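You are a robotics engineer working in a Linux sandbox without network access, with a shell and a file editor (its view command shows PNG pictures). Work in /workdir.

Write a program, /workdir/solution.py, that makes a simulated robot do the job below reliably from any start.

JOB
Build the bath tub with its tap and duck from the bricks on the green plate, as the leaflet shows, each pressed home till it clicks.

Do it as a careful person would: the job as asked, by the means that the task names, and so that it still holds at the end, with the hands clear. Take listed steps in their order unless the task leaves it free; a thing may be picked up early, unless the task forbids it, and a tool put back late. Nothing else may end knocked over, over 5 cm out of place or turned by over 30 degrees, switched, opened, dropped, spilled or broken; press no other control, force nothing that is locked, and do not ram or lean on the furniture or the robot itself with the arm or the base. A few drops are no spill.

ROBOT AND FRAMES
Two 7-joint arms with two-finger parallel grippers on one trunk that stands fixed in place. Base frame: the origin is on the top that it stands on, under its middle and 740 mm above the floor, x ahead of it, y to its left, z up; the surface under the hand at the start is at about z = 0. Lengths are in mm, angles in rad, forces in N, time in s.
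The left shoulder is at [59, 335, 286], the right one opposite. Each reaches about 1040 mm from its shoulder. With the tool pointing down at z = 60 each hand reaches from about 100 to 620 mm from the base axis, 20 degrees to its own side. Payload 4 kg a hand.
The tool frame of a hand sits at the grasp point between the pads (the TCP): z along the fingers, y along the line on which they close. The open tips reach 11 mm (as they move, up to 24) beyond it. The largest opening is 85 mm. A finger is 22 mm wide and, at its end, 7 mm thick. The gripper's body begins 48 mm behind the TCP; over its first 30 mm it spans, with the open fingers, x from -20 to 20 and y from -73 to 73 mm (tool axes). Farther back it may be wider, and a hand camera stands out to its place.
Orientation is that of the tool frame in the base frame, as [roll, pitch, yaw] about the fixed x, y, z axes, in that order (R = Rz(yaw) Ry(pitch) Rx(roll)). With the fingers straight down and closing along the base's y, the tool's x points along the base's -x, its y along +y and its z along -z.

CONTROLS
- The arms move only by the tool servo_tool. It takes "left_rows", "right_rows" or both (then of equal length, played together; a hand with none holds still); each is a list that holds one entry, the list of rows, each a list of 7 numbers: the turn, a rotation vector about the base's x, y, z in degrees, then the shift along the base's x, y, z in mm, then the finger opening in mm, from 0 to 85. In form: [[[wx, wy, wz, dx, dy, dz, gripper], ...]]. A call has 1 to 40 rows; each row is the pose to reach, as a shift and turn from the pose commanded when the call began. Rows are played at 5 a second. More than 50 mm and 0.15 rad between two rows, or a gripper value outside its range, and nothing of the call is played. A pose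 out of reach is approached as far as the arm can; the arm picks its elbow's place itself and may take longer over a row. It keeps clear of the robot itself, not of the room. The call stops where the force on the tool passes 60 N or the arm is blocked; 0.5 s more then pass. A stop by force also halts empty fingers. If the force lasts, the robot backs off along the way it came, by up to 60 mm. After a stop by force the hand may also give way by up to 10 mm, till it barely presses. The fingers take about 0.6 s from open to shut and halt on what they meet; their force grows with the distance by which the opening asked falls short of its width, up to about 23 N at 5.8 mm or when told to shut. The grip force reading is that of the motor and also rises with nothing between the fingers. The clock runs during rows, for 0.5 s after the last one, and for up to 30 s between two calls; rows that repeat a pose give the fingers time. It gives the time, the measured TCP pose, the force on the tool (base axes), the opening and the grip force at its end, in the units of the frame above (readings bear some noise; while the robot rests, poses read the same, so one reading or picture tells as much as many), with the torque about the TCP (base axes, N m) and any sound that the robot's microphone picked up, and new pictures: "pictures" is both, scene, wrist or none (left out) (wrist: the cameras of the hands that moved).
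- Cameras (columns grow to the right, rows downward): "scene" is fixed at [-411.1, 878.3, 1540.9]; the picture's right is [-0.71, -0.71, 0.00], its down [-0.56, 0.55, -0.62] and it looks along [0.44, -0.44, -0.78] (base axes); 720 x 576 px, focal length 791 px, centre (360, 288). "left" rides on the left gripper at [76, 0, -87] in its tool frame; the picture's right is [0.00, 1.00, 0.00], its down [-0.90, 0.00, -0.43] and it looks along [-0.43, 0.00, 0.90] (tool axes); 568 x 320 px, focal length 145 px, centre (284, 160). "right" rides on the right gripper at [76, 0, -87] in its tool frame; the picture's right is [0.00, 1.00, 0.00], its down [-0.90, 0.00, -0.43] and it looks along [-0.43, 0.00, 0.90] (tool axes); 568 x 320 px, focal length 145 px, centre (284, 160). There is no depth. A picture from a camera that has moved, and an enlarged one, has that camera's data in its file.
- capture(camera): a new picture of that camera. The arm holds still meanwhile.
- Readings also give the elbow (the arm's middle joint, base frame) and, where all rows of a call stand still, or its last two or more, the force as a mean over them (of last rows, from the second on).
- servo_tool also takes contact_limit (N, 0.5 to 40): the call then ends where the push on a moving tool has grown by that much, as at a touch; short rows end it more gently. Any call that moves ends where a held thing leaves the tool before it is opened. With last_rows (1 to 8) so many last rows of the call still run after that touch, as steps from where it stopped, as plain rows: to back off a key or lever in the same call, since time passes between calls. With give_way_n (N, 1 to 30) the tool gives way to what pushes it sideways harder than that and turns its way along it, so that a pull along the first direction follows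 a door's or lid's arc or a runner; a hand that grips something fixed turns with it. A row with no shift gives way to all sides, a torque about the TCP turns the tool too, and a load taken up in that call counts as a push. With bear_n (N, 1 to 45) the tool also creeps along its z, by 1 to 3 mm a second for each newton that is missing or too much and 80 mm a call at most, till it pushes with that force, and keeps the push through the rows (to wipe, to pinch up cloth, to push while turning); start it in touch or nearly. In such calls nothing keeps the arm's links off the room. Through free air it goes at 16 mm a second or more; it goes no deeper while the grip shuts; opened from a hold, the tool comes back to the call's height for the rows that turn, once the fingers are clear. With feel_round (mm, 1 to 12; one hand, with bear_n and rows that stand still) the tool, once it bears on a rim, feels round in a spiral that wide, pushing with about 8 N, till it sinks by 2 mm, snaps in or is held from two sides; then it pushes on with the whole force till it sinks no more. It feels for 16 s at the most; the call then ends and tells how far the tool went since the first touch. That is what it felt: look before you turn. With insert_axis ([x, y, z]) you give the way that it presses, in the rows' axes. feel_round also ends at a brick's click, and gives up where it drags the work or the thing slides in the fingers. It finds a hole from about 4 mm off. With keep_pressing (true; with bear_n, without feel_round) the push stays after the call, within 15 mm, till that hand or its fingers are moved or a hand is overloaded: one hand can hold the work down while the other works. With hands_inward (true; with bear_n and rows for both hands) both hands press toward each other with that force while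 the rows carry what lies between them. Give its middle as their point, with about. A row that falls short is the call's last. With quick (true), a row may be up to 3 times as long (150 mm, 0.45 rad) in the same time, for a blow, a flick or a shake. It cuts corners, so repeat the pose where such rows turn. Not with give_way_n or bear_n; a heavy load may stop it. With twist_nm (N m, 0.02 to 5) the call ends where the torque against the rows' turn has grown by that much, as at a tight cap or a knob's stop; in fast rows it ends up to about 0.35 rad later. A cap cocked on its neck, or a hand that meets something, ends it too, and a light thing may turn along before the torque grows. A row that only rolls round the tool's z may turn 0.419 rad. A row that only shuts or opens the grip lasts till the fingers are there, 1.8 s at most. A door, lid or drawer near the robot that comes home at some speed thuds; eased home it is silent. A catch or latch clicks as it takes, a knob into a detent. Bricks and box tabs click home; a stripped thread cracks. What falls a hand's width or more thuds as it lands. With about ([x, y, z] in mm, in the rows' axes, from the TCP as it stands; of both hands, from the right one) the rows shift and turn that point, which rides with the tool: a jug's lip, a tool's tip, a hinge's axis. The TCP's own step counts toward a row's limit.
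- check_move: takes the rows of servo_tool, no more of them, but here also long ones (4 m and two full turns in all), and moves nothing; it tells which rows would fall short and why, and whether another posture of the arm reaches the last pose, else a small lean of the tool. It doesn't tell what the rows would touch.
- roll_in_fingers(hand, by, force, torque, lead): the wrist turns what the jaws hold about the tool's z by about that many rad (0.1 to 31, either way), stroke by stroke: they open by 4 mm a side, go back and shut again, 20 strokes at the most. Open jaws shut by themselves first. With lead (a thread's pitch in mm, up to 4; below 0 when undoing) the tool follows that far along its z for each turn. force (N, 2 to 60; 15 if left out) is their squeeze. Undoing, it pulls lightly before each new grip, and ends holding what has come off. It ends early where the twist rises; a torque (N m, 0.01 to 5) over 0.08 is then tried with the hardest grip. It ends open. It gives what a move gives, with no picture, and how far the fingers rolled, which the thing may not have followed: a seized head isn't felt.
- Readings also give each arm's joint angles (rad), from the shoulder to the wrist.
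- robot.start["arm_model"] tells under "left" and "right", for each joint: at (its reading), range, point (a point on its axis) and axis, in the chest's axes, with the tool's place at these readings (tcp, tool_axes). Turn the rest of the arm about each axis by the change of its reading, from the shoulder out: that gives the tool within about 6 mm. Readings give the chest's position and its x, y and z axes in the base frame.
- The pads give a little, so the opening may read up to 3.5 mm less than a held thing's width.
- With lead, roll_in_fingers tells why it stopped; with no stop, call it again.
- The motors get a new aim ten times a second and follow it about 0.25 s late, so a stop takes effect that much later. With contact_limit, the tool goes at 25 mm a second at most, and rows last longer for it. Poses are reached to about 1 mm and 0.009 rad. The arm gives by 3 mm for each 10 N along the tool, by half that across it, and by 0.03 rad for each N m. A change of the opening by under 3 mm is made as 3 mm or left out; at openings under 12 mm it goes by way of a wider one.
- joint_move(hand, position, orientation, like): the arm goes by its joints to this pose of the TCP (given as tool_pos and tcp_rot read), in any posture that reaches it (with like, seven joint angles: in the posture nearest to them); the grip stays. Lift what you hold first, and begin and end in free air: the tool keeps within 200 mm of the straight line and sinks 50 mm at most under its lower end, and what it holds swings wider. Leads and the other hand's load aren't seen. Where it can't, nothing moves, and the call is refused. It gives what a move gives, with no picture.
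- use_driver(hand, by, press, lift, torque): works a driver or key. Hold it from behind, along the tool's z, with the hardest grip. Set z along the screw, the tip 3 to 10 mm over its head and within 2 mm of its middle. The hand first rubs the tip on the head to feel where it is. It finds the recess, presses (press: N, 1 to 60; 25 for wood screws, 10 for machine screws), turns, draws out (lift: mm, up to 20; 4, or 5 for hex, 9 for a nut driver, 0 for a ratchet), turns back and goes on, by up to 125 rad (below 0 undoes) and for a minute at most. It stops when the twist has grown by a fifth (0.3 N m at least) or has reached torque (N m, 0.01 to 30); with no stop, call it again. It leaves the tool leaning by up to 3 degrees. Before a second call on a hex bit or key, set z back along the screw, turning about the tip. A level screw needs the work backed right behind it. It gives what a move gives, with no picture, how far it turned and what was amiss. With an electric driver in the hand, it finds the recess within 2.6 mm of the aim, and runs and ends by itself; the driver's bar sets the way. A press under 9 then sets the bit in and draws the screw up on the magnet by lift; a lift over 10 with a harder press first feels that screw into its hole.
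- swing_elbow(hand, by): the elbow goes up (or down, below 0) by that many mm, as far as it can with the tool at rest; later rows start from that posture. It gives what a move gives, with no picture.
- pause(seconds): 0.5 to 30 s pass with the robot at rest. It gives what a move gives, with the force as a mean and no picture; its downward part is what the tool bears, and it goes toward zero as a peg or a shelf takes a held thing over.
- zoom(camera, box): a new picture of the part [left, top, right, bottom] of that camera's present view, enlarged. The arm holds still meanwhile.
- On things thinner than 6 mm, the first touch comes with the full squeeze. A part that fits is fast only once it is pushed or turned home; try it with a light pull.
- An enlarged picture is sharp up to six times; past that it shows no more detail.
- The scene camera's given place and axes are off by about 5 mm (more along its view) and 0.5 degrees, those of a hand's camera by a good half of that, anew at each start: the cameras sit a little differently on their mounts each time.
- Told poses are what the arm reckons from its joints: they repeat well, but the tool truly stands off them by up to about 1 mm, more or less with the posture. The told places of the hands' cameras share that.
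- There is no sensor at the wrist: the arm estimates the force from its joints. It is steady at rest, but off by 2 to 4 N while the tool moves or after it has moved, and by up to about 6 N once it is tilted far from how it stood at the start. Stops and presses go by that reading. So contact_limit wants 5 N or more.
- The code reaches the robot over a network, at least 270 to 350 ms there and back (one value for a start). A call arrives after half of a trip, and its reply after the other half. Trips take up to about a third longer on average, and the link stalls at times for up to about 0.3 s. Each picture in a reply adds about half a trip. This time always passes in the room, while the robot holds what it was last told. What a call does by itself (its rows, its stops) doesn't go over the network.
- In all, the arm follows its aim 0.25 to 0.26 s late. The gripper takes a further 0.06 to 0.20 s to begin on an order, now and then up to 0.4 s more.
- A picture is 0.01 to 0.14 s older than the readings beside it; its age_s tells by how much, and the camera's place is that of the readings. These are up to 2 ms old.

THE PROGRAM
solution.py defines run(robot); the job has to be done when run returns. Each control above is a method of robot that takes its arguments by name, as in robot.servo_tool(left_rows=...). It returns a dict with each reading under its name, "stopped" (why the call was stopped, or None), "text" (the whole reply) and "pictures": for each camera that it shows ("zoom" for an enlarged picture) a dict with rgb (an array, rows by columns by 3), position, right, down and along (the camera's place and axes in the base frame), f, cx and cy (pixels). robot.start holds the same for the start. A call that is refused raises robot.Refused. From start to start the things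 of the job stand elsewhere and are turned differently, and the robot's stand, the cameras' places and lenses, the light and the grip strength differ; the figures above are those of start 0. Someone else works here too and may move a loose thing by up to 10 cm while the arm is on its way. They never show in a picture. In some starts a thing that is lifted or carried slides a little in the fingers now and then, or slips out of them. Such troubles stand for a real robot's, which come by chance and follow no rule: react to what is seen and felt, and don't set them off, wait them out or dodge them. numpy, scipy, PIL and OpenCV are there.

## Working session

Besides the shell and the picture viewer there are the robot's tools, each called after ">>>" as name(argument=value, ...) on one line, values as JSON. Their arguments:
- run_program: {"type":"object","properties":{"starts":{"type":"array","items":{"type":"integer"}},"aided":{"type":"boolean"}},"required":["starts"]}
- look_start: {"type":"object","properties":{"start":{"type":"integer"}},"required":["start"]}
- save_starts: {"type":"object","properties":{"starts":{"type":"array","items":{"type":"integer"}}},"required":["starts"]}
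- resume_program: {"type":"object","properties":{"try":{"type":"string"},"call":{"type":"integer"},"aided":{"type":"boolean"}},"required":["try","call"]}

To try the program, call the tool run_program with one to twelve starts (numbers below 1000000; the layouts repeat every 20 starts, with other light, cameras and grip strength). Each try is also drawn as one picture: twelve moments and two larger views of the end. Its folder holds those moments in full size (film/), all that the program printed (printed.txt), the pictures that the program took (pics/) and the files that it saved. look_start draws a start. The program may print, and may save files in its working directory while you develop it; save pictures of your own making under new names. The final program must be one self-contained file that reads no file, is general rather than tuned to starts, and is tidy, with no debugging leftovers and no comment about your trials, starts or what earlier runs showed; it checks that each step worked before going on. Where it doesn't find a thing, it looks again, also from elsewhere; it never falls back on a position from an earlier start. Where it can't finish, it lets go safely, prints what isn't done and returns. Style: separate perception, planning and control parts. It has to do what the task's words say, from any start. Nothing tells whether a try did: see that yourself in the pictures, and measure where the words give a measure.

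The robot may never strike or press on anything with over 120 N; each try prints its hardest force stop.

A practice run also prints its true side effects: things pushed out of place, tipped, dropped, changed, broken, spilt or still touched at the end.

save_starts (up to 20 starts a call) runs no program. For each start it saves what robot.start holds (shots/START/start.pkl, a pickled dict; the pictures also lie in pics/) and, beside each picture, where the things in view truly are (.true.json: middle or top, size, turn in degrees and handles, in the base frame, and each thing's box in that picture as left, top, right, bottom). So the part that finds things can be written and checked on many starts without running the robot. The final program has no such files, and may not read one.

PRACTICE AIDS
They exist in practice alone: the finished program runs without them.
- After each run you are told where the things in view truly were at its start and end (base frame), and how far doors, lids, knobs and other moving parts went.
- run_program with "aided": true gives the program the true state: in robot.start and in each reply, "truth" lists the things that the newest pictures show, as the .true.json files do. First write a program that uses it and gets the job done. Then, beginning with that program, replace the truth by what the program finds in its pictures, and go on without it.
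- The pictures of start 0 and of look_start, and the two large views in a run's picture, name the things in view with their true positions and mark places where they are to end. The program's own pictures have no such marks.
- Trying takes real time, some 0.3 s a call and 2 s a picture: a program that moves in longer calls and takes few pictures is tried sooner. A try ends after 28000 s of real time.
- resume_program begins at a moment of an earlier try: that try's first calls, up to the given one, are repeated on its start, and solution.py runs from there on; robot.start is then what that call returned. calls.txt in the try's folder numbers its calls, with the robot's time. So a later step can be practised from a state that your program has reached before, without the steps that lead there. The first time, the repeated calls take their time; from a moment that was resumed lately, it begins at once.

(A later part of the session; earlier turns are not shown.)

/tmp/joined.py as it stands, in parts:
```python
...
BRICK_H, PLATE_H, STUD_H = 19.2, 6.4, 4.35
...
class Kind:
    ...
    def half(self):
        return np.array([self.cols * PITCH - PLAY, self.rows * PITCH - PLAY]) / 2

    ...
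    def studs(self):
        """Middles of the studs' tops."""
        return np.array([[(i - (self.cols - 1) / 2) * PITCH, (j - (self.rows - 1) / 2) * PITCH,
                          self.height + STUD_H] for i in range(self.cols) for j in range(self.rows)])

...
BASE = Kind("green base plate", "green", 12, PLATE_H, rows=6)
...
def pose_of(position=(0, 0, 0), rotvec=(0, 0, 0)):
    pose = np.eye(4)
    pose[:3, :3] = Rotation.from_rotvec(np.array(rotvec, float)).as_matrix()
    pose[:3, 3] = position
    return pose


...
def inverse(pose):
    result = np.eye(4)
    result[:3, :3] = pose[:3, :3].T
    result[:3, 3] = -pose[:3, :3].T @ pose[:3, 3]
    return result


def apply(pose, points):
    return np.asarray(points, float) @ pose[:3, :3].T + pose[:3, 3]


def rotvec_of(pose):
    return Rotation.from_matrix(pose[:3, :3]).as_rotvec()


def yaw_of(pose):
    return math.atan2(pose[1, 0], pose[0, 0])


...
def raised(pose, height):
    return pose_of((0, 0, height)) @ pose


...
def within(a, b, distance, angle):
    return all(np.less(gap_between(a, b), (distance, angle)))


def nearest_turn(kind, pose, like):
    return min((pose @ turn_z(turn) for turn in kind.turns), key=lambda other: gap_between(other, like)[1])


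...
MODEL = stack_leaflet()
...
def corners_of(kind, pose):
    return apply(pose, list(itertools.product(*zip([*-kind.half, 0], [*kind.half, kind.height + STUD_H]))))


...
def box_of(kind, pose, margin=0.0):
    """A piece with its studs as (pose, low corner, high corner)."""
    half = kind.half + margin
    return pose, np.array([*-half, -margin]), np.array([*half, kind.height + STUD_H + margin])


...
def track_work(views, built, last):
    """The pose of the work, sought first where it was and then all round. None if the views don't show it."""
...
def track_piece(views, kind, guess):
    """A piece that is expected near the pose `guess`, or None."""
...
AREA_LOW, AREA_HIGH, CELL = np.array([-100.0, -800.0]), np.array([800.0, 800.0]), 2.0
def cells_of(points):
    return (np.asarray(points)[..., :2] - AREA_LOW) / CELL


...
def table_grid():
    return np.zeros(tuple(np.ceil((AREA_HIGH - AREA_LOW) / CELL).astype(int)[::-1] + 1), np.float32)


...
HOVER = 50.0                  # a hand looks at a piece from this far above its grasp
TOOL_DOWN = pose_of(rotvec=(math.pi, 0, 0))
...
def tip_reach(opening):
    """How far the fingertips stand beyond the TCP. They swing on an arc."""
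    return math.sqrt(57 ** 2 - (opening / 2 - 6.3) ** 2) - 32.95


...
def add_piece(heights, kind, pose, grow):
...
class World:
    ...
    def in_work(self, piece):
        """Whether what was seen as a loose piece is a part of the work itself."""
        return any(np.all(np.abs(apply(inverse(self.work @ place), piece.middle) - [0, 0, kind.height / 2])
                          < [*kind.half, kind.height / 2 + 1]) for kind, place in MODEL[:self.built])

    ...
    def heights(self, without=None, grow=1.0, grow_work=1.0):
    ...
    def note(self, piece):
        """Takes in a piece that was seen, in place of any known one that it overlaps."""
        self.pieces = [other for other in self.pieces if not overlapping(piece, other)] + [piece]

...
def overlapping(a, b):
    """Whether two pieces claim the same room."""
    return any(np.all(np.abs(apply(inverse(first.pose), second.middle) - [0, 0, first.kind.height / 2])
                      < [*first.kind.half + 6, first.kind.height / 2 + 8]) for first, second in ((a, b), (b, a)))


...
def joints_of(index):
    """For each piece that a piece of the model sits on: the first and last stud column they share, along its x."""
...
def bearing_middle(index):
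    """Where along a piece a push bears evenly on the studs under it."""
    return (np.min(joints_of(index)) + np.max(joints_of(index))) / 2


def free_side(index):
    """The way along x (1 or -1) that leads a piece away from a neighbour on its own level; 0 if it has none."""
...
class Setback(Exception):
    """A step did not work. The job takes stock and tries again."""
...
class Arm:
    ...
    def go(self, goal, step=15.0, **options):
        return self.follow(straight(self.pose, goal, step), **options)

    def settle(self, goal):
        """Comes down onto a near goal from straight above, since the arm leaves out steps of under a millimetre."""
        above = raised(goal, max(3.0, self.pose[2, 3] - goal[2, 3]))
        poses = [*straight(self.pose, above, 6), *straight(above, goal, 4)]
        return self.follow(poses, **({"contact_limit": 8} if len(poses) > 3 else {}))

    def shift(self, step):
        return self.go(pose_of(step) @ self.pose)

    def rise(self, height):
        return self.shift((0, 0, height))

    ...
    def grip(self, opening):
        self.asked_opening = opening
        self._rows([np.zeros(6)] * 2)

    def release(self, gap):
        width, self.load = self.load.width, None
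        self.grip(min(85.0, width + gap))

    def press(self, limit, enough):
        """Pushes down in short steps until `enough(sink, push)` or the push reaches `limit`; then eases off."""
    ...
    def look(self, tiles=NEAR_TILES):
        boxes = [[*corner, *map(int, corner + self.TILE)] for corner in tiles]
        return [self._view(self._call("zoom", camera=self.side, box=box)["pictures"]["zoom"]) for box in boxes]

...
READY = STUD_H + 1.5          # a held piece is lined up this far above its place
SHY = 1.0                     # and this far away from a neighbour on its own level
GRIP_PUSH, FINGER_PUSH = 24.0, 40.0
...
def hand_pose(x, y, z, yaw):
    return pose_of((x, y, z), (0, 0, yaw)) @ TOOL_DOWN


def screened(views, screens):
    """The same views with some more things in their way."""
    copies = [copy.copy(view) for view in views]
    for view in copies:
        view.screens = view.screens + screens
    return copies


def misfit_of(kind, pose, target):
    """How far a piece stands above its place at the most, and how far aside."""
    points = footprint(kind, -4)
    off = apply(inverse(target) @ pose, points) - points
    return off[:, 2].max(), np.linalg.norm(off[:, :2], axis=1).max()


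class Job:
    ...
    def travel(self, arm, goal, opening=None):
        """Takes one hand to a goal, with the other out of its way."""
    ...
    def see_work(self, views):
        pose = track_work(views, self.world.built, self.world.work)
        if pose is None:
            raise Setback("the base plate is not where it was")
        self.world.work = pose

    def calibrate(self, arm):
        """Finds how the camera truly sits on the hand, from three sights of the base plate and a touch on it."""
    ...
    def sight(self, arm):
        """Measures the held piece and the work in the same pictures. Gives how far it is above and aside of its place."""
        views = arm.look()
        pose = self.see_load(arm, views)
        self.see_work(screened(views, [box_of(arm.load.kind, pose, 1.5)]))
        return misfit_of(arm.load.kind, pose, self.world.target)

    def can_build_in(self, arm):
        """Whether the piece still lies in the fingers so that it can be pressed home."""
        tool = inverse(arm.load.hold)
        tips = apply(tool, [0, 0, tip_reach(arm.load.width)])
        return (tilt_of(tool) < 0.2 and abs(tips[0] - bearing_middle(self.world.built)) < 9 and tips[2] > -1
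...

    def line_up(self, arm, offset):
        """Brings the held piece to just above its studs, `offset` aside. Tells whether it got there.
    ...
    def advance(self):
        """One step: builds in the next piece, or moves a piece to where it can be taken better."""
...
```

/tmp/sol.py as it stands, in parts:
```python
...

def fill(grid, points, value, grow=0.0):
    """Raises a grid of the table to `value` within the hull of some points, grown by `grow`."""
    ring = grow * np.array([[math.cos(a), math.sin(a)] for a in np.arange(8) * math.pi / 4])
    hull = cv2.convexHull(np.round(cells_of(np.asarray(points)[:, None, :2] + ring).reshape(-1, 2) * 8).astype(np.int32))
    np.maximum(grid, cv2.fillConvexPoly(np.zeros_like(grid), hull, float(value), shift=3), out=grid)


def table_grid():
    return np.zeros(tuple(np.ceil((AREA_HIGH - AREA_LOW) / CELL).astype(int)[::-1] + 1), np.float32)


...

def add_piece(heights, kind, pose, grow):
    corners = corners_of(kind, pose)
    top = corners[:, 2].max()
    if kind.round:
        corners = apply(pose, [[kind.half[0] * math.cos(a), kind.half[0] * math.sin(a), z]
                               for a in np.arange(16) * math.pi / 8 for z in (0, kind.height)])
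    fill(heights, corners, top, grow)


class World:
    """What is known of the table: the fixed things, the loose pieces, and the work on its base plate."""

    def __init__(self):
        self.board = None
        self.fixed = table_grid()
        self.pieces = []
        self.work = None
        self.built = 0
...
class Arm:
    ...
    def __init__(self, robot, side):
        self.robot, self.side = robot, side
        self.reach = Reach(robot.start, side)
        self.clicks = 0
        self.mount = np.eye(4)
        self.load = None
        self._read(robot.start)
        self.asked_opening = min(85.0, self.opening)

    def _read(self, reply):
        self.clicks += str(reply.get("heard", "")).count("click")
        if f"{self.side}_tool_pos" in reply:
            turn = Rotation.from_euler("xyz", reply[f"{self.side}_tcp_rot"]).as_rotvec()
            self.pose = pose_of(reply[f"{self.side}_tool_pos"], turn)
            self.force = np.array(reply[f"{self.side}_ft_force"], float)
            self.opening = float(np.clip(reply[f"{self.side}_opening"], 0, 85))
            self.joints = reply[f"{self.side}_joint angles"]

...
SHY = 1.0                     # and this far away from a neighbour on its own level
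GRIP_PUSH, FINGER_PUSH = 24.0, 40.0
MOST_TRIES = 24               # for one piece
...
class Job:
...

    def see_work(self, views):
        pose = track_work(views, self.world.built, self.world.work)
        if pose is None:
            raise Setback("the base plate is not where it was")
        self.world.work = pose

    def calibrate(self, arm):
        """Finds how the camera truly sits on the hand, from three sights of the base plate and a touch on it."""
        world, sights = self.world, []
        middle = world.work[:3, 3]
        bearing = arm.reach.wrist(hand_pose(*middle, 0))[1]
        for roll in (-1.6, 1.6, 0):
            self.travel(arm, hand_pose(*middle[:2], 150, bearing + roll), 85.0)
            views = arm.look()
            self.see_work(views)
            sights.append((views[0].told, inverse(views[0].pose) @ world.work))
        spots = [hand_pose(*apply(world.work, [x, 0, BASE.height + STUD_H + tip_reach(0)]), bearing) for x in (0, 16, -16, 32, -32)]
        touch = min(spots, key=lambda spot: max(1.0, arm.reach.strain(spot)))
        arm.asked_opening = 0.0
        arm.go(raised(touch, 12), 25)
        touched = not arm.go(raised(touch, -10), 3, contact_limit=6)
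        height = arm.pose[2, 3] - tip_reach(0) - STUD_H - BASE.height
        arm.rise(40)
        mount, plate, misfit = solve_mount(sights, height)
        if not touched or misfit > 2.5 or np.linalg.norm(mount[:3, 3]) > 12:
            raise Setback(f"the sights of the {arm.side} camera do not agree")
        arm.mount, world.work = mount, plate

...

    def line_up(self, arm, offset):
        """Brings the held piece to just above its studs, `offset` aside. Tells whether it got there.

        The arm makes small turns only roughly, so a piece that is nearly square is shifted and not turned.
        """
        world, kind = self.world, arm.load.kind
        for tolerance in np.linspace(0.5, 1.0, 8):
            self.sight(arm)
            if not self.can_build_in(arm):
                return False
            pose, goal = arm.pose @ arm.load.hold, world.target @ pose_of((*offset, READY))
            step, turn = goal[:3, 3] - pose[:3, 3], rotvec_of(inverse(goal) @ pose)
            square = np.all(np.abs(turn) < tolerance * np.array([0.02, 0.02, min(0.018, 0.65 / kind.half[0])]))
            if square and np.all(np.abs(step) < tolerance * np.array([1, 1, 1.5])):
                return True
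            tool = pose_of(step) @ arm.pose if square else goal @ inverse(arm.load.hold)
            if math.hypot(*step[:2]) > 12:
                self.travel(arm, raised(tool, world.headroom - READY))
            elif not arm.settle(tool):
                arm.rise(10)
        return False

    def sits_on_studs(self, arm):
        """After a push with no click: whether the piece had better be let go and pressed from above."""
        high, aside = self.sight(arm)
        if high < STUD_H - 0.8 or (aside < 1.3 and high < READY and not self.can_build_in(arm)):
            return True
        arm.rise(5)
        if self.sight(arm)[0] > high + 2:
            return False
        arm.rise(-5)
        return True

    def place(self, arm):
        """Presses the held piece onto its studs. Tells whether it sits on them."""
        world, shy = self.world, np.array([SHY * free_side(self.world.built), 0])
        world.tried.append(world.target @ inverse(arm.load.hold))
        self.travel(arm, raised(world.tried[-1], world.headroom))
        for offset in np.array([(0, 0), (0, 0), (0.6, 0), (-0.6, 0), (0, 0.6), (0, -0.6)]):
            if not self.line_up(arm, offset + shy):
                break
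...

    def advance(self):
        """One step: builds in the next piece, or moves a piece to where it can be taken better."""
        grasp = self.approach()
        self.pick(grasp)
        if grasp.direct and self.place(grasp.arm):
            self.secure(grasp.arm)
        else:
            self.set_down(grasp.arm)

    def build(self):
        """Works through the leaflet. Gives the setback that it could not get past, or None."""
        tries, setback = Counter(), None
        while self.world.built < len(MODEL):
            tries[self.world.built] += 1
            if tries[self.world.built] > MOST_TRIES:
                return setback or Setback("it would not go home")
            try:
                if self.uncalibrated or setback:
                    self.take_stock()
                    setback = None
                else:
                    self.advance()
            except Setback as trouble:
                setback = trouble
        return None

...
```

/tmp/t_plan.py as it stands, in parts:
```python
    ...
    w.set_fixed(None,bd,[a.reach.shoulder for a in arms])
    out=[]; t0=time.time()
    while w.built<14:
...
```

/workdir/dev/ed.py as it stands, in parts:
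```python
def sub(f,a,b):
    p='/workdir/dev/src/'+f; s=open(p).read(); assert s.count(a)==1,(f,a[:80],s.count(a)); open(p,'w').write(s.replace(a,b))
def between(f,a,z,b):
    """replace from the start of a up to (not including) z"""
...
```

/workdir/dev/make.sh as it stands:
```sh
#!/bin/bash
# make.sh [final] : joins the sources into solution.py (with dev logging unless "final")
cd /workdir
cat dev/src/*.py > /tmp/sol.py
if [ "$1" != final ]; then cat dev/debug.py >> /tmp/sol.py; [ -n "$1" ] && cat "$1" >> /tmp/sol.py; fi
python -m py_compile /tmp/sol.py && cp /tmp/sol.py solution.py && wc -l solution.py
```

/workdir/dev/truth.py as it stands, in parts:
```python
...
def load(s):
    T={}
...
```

```bash
cd /workdir; grep -h -o 'pop\|thud\|crack\|clatter\|knock' runs/*/log.txt | sort | uniq -c; grep -n 'pop\|thud' runs/*/log.txt | cut -c1-210; python dev/sum.py 014 | cut -c1-420
```

```text
      1 pop
runs/017_start114/log.txt:189:[160 264s p64]   . l 3r [0.0, 0.0, -2.1] -> [352.0, -8.9, 78.4] yaw6.5 t0.5 F[-4.3  8.8 35.1] o0.0 g12.1  click, pop 
014_start102  m0.36 m0.43 V 0:LLsssP!17 1:LLsssP!11 2:LLssssP!18 3:LLsssP!20 4:LLssPsssssPsF!14 5:RRsssP!15 6:LLsssssP!22 7:LLsssssP!27 8:RRssssssssP!12 9:LLD 9:LLssP!18 10:RRD 10:RRsssssP!14 11:LLsssP!16 12:LLssP!22 13:LLsssP!17 END real 1353 cpu 40 t833
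014_start103  m0.71 m0.22 V 0:L <59: the pink round brick is not where it was> V 0:LLssssP!10 1:LLsssP!17 2:RRssssP!19 3:RRssssssP!14 4:RRssP!20 5:RRssP!20 6:LLssP!19 7:LLssssP!20 8:LLsssP!11 9:LLssP!16 10:R <343: the grey 2x3 plate is not where it was> V 10:R <363: the grey 2x3 plate is not where it was> V 10:R <383: the grey 2x3 plate is not where it was> V 10:R <403: the grey 2x3 plate is not where it was> V 10:R 
014_start104  m0.65 m0.54 V 0:L <59: the pink round brick is not where it was> V 0:L <79: the pink round brick is not where it was> V 0:L <99: the pink round brick is not where it was> V 0:L <119: the pink round brick is not where it was> V 0:L <139: the pink round brick is not where it was> V 0:L <159: the pink round brick is not where it was> V 0:L <179: the pink round brick is not where it was> V 0:L <199: the pin
014_start105  m0.42 m0.56 V 0:LLssP!11 1:L <78: the left arm did not get to its goal> V 1:LLs <106: the pink round brick slipped out of the fingers> V 1:L? <126: no pink round brick is to be had> V 1:L? <146: no pink round brick is to be had> V 1:LL <173: the base plate is not where it was>D V(orange 2x3 plate) V 1:? <212: no pink round brick is to be had> V(orange 2x3 plate) V 1:? <244: no pink round brick is to be 
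014_start106  m0.35 m0.31 V 0:LLssP!18 1:RRsssssssP!9 2:RRsssssP!21 3:RRssP!15 4:RRssP!14 5:LLsssssP!16 6:LLssP!20 7:LLssssPsF!28 8:RRsssPssssP!12 9:RRssssssP!15 10:RRD 10:RRssP!11 11:LLLssssP!17 12:LLsssssP!14 13:LLssP!14 END real 1208 cpu 37 t798
014_start108  m0.58 m0.37 V 0:LLLssssP!10 1:LLssP!16 2:RRsssPsFFF!14F 3:LLsssP!22 4:LLsssssssP!16 5:LLssP!18 6:LLsssssP!16 7:LLssssP!19 8:LLsssP!17 9:R <355: the grey round brick is not where it was> V 9:RRssP!17 10:RRD 10:RRssssssP!21 11:LLssssssP!19 12:LLD 12:LLssP!9 13:RRsssssssP!18 END real 1340 cpu 45 t897
014_start110  m0.28 m0.32 V 0:LLsssP!16 1:LLsssP!16 2:LLsssP!18 3:LLsssP!18 4:LLsssP!17 5:RRssP!21 6:LLssssP!19 7:LLsssssP!21 8:LLsssPsF!13 9:RRD 9:RRsssP!16 10:RRD 10:RRssssP!12 11:LLsssP!16 12:LLssP!9 13:LLsssP!9 END real 1145 cpu 35 t729
014_start111  m0.37 m0.79 V 0:LLssP!13 1:LLsssP!19 2:LLssssP!20 3:LLssP!17 4:LLsssP!17 5:LLssssP!20 6:LLssssssP!21 7:LLssssP!23 8:LLsssP!16 9:LLssssP!22 10:RRssssssPssD <371: there is no free spot for the grey 2x3 plate>D <371: there is no free spot for the grey 2x3 plate>D <371: there is no free spot for the grey 2x3 plate>D <371: there is no free spot for the grey 2x3 plate>D <371: there is no free spot for the gre
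014_start112  m0.44 m0.48 V(grey 2x3 plate) V 0:RRssP!10 1:LLssssP!17 2:LLsssP!22 3:RRssssP!18 4:LLssssssssD 4:LLsssssP!9 5:LL <261: the white 2x4 brick slipped out of the fingers> V(grey 2x3 plate) V 5:LLsssssP!19 6:LLssssPsF!39F 7:LLD 7:LLssssssP!20 8:LLssssssP!15 9:RRR <479: the fingers did not get down to the grey round brick> V(grey 2x3 plate) V 9:RRssssssssD 9:RRssssssssP!16 10:LLD 10:LL <616: the grey 2x3 plat
014_start113  m0.26 m0.53 V 0:LLsssP!12 1:LLsssssP!16 2:RRsssP!18 3:RRsssP!14 4:RRsssP!15 5:RRD 5:RRssssP!22 6:RRsssssPsF!19F 7:LLssssPsF!24 8:LLssPsssssssssPsssssssPssssssPssD 8:LLsssssssPssssPssssPssssPsF!26 9:LLssP!18 10:RRsssssssP!15 11:LLsssssP!15 12:LLD 12:LLssP!17 13:RRsssssP!15 END real 1624 cpu 54 t1031
014_start114  m0.43 m0.43 V 0:LLssP!13 1:L <81: the pink round brick is not where it was> V 1:L <101: the pink round brick is not where it was> V 1:L <121: the pink round brick is not where it was> V 1:L <141: the pink round brick is not where it was> V 1:L <161: the pink round brick is not where it was> V 1:L <181: the pink round brick is not where it was> V 1:L <201: the pink round brick is not where it was> V 1:L 
014_start117  m0.25 m0.57 V 0:LLsssP!10 1:LLsssssP!16 2:RRssssP!20 3:RRsssP!17 4:RRssssssssP!11 5:RRssP!16 6:LLssP!17 7:LLssssssP!24 8:RRssP!15 9:RRssssssssP!13 10:RRD 10:RRssssP!14 11:L <398: the yellow 2x3 brick is not where it was> V 11:LLsssssP!14 12:LLsssP!14 13:LLsssPsF!22 END real 1255 cpu 45 t810
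```

```bash
cd /workdir; cat dev/ed.py; cat > /tmp/e1.py <<'E'
import sys; sys.path.insert(0,'/workdir/dev')
from ed import *
sub('d_control', '''        self.clicks += str(reply.get("heard", "")).count("click")
''','''        heard = str(reply.get("heard", ""))
        self.clicks += heard.count("click") - heard.count("pop")
''')
sub('d_control','''        self.clicks = 0
''','''        self.clicks = 0           # joints heard to go home, less those heard to come apart
''')
sub('e_job','GRIP_PUSH, FINGER_PUSH = 24.0, 40.0','GRIP_PUSH, FINGER_PUSH = 24.0, 46.0')
between('e_job','    def see_work(self, views):','    def calibrate(self, arm):','''    def see_work(self, views, leeway=12.0):
        """Measures the work from nearby. Such views show too little of it to be trusted if it has gone far."""
        last, pose = self.world.work, track_work(views, self.world.built, self.world.work)
        if pose is not None:
            self.world.work = pose
        if pose is None or not within(pose, last, leeway, 0.2):
            raise Setback("the base plate is not where it was")

''')
sub('e_job','''            views = arm.look()
            self.see_work(views)
''','''            views = arm.look()
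            self.see_work(views, leeway=40.0)
''')
between('e_job','    def line_up(self, arm, offset):','    def advance(self):','''    def line_up(self, arm, offset):
        """Brings the held piece to just above its studs, `offset` aside. Tells whether it got there untouched.

        The arm makes small turns only roughly, so a piece that is nearly square is shifted and not turned.
        """
        world, kind = self.world, arm.load.kind
        for tolerance in np.linspace(0.5, 1.0, 8):
            self.sight(arm)
            if not self.can_build_in(arm):
                break
            pose, goal = arm.pose @ arm.load.hold, world.target @ pose_of((*offset, READY))
            step, turn = goal[:3, 3] - pose[:3, 3], rotvec_of(inverse(goal) @ pose)
            square = np.all(np.abs(turn) < tolerance * np.array([0.02, 0.02, min(0.018, 0.65 / kind.half[0])]))
            if square and np.all(np.abs(step) < tolerance * np.array([1, 1, 1.5])):
                return True
            tool = pose_of(step) @ arm.pose if square else goal @ inverse(arm.load.hold)
            if math.hypot(*step[:2]) > 12:
                self.travel(arm, raised(tool, world.headroom - READY))
            elif not arm.settle(tool):
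                break
        return False

    def sits_on_studs(self, arm):
        """Whether the held piece has to be let go where it is and pressed from above. If not, it is left free of the studs.

        Lifting a piece that has caught on its studs would lift the whole work.
        """
        high, aside = self.sight(arm)
        if high > 3 * STUD_H:
            return False
        if high < STUD_H - 0.8 or (aside < 1.3 and high < READY and not self.can_build_in(arm)):
            return True
        arm.rise(4.5)
        if self.sight(arm)[0] > high + 2:
            return False
        arm.rise(-4.5)
        return True

    def place(self, arm):
        """Presses the held piece onto its studs. Tells whether it sits on them."""
        world, clicks = self.world, self.clicks
        shy = np.array([SHY * free_side(world.built), 0])
        world.tried.append(world.target @ inverse(arm.load.hold))
        self.travel(arm, raised(world.tried[-1], world.headroom))
        for offset in np.array([(0, 0), (0, 0), (0.6, 0), (-0.6, 0), (0, 0.6), (0, -0.6)]):
            if self.line_up(arm, offset + shy):
                goal = apply(world.target, [*(offset + 0.2 * shy), STUD_H + 0.3])
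                arm.shift(goal - (arm.pose @ arm.load.hold)[:3, 3])
                arm.press(GRIP_PUSH, lambda sink, push: self.clicks > clicks or sink > READY or (push > 14 and sink < 0.9))
            if self.clicks > clicks or self.sits_on_studs(arm):
                self.unchecked = True
                arm.release(14)
                arm.rise(HOVER)
                return True
            if not self.can_build_in(arm):
                break
        arm.rise(world.headroom)
        return False

    def push_home(self, arm, spots):
        """Presses on the piece's studs with the shut fingertips, spot by spot until it clicks."""
        kind, target, clicks = MODEL[self.world.built][0], self.world.target, self.clicks
        heading = nearest_turn(BASE, target, arm.pose @ TOOL_DOWN)
        arm.grip(0.0)
        for x in spots:
            above = hand_pose(*apply(target, [x, 0, kind.height + 2 * STUD_H + 2 + tip_reach(0)]), yaw_of(heading))
            if arm.go(above, contact_limit=8):
                arm.press(FINGER_PUSH, lambda sink, push: self.clicks > clicks)
            arm.go(raised(above, 4))
            if self.clicks > clicks:
                return

    def secure(self, arm):
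        """Checks that the piece on the work is home, and presses it home if it is not."""
        world = self.world
        kind, lookout, middle = MODEL[world.built][0], arm.pose, bearing_middle(world.built)
        for spots in ([middle], [*map(np.mean, joints_of(world.built)), middle], None):
            views = arm.look()
            self.see_work(screened(views, [box_of(kind, world.target, 3.0)]))
            piece = track_piece(views, kind, world.target)
            if piece is None or world.in_work(piece):
                self.unchecked = self.clicks > 0
                raise Setback(f"the {kind.name} is not where it was put")
            high, aside = misfit_of(kind, piece.pose, world.target)
            if abs(high) < 1.3 and aside < 1.3 and (self.clicks > 0 or not spots):
                world.pieces = [other for other in world.pieces if not overlapping(other, piece)]
                world.built, world.tried = world.built + 1, []
                self.clicks_before += self.clicks
                self.unchecked = False
                return
            if aside > 1.8 or not spots:
                break
            self.push_home(arm, spots)
            arm.go(lookout)
            arm.grip(46.0)
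        world.note(piece)
        self.unchecked = False

''')
sub('e_job','''                if self.uncalibrated or setback:
''','''                if self.uncalibrated or setback or tries[self.world.built] % 5 == 0:
''')
between('b_vision','def fill(grid, points, value, grow=0.0):','def table_grid():','''def region(points, grow):
    """The rows and columns of the table's grid that lie within the hull of some points, grown by `grow`."""
    ring = grow * np.array([[math.cos(a), math.sin(a)] for a in np.arange(8) * math.pi / 4])
    hull = cv2.convexHull(np.round(cells_of(np.asarray(points)[:, None, :2] + ring).reshape(-1, 2) * 8).astype(np.int32))
    return np.nonzero(cv2.fillConvexPoly(table_grid().astype(np.uint8), hull, 1, shift=3))


def fill(grid, points, value, grow=0.0):
    """Raises a region of the table's grid to `value`."""
    cells = region(points, grow)
    grid[cells] = np.maximum(grid[cells], value)


''')
between('c_plan','def add_piece(heights, kind, pose, grow):','class World:','''def add_piece(heights, kind, pose, grow):
    """Raises the heights to a piece's top, which slopes if the piece does."""
    corners = corners_of(kind, pose)
    if kind.round:
        corners = apply(pose, [[kind.half[0] * math.cos(a), kind.half[0] * math.sin(a), z]
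                               for a in np.arange(16) * math.pi / 8 for z in (0, kind.height + STUD_H)])
    rows, cols = region(corners, grow)
    top = np.full(len(rows), corners[:, 2].max())
    if pose[2, 2] > 0.9:
        lid = apply(pose, [0, 0, kind.height + STUD_H])
        top = np.minimum(top, lid[2] - (np.column_stack([cols, rows]) * CELL + AREA_LOW - lid[:2]) @ pose[:2, 2] / pose[2, 2])
    heights[rows, cols] = np.maximum(heights[rows, cols], top)


''')
E
python /tmp/e1.py && dev/make.sh && time python /tmp/t_plan.py
```

```text
def sub(f,a,b):
    p='/workdir/dev/src/'+f; s=open(p).read(); assert s.count(a)==1,(f,a[:80],s.count(a)); open(p,'w').write(s.replace(a,b))
def between(f,a,z,b):
    """replace from the start of a up to (not including) z"""
    p='/workdir/dev/src/'+f; s=open(p).read(); assert s.count(a)==1,(f,a,s.count(a)); i=s.index(a); j=s.index(z,i+1) if z else len(s); open(p,'w').write(s[:i]+b+s[j:])Traceback (most recent call last):
  File "/tmp/e1.py", line 3, in <module>
    sub('d_control', '''        self.clicks += str(reply.get("heard", "")).count("click")
    ~~~^^^^^^^^^^^^^^^^^^^^^^^^^^^^^^^^^^^^^^^^^^^^^^^^^^^^^^^^^^^^^^^^^^^^^^^^^^^^^^^^^^
    ''','''        heard = str(reply.get("heard", ""))
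    ^^^^^^^^^^^^^^^^^^^^^^^^^^^^^^^^^^^^^^^^^^^^^^^^^^
            self.clicks += heard.count("click") - heard.count("pop")
            ^^^^^^^^^^^^^^^^^^^^^^^^^^^^^^^^^^^^^^^^^^^^^^^^^^^^^^^^
    ''')
    ^^^^
  File "/workdir/dev/ed.py", line 2, in sub
    p='/workdir/dev/src/'+f; s=open(p).read(); assert s.count(a)==1,(f,a[:80],s.count(a)); open(p,'w').write(s.replace(a,b))
                               ~~~~^^^
FileNotFoundError: [Errno 2] No such file or directory: '/workdir/dev/src/d_control'
```

```bash
cd /workdir; sed -i "s#'/workdir/dev/src/'+f;#'/workdir/dev/src/'+f.removesuffix('.py')+'.py';#" dev/ed.py; python /tmp/e1.py && dev/make.sh && sed -i "s/out=\[\]; t0=time.time()/out=[str([k.name for k in w.missing])]; t0=time.time()/" /tmp/t_plan.py && cp /tmp/t_plan.py dev/t_plan.py && time python dev/t_plan.py | grep NONE
```

```text
1780 solution.py
9 2.6s ['yellow 2x2 brick'] L L R L R L R [L lean9 light blue 2x4 plate [430, 368]->[350, 240]] L R L [R62 lean0 grey 2x3 plate [160, 376]->[330, 220]] L [L lean17 yellow 2x3 brick [274, 441]->[350, 240]] L [L lean17 orange 2x3 plate [165, -348]->[330, -220]] R NONE
13 2.3s ['yellow 2x2 brick'] L L R L L [R lean17 white 2x4 brick [265, -374]->[350, -220]] R R [L lean9 light blue 2x4 plate [468, 355]->[390, 220]] L R L R L L NONE
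18 1.7s ['grey round brick'] L L R L L [R lean17 white 2x4 brick [275, -404]->[350, -240]] R L L R NONE R L L R
19 1.4s ['grey round brick'] L L R L R L L L R NONE R L L R
real	0m49.998s
user	0m49.750s
sys	0m0.348s
```

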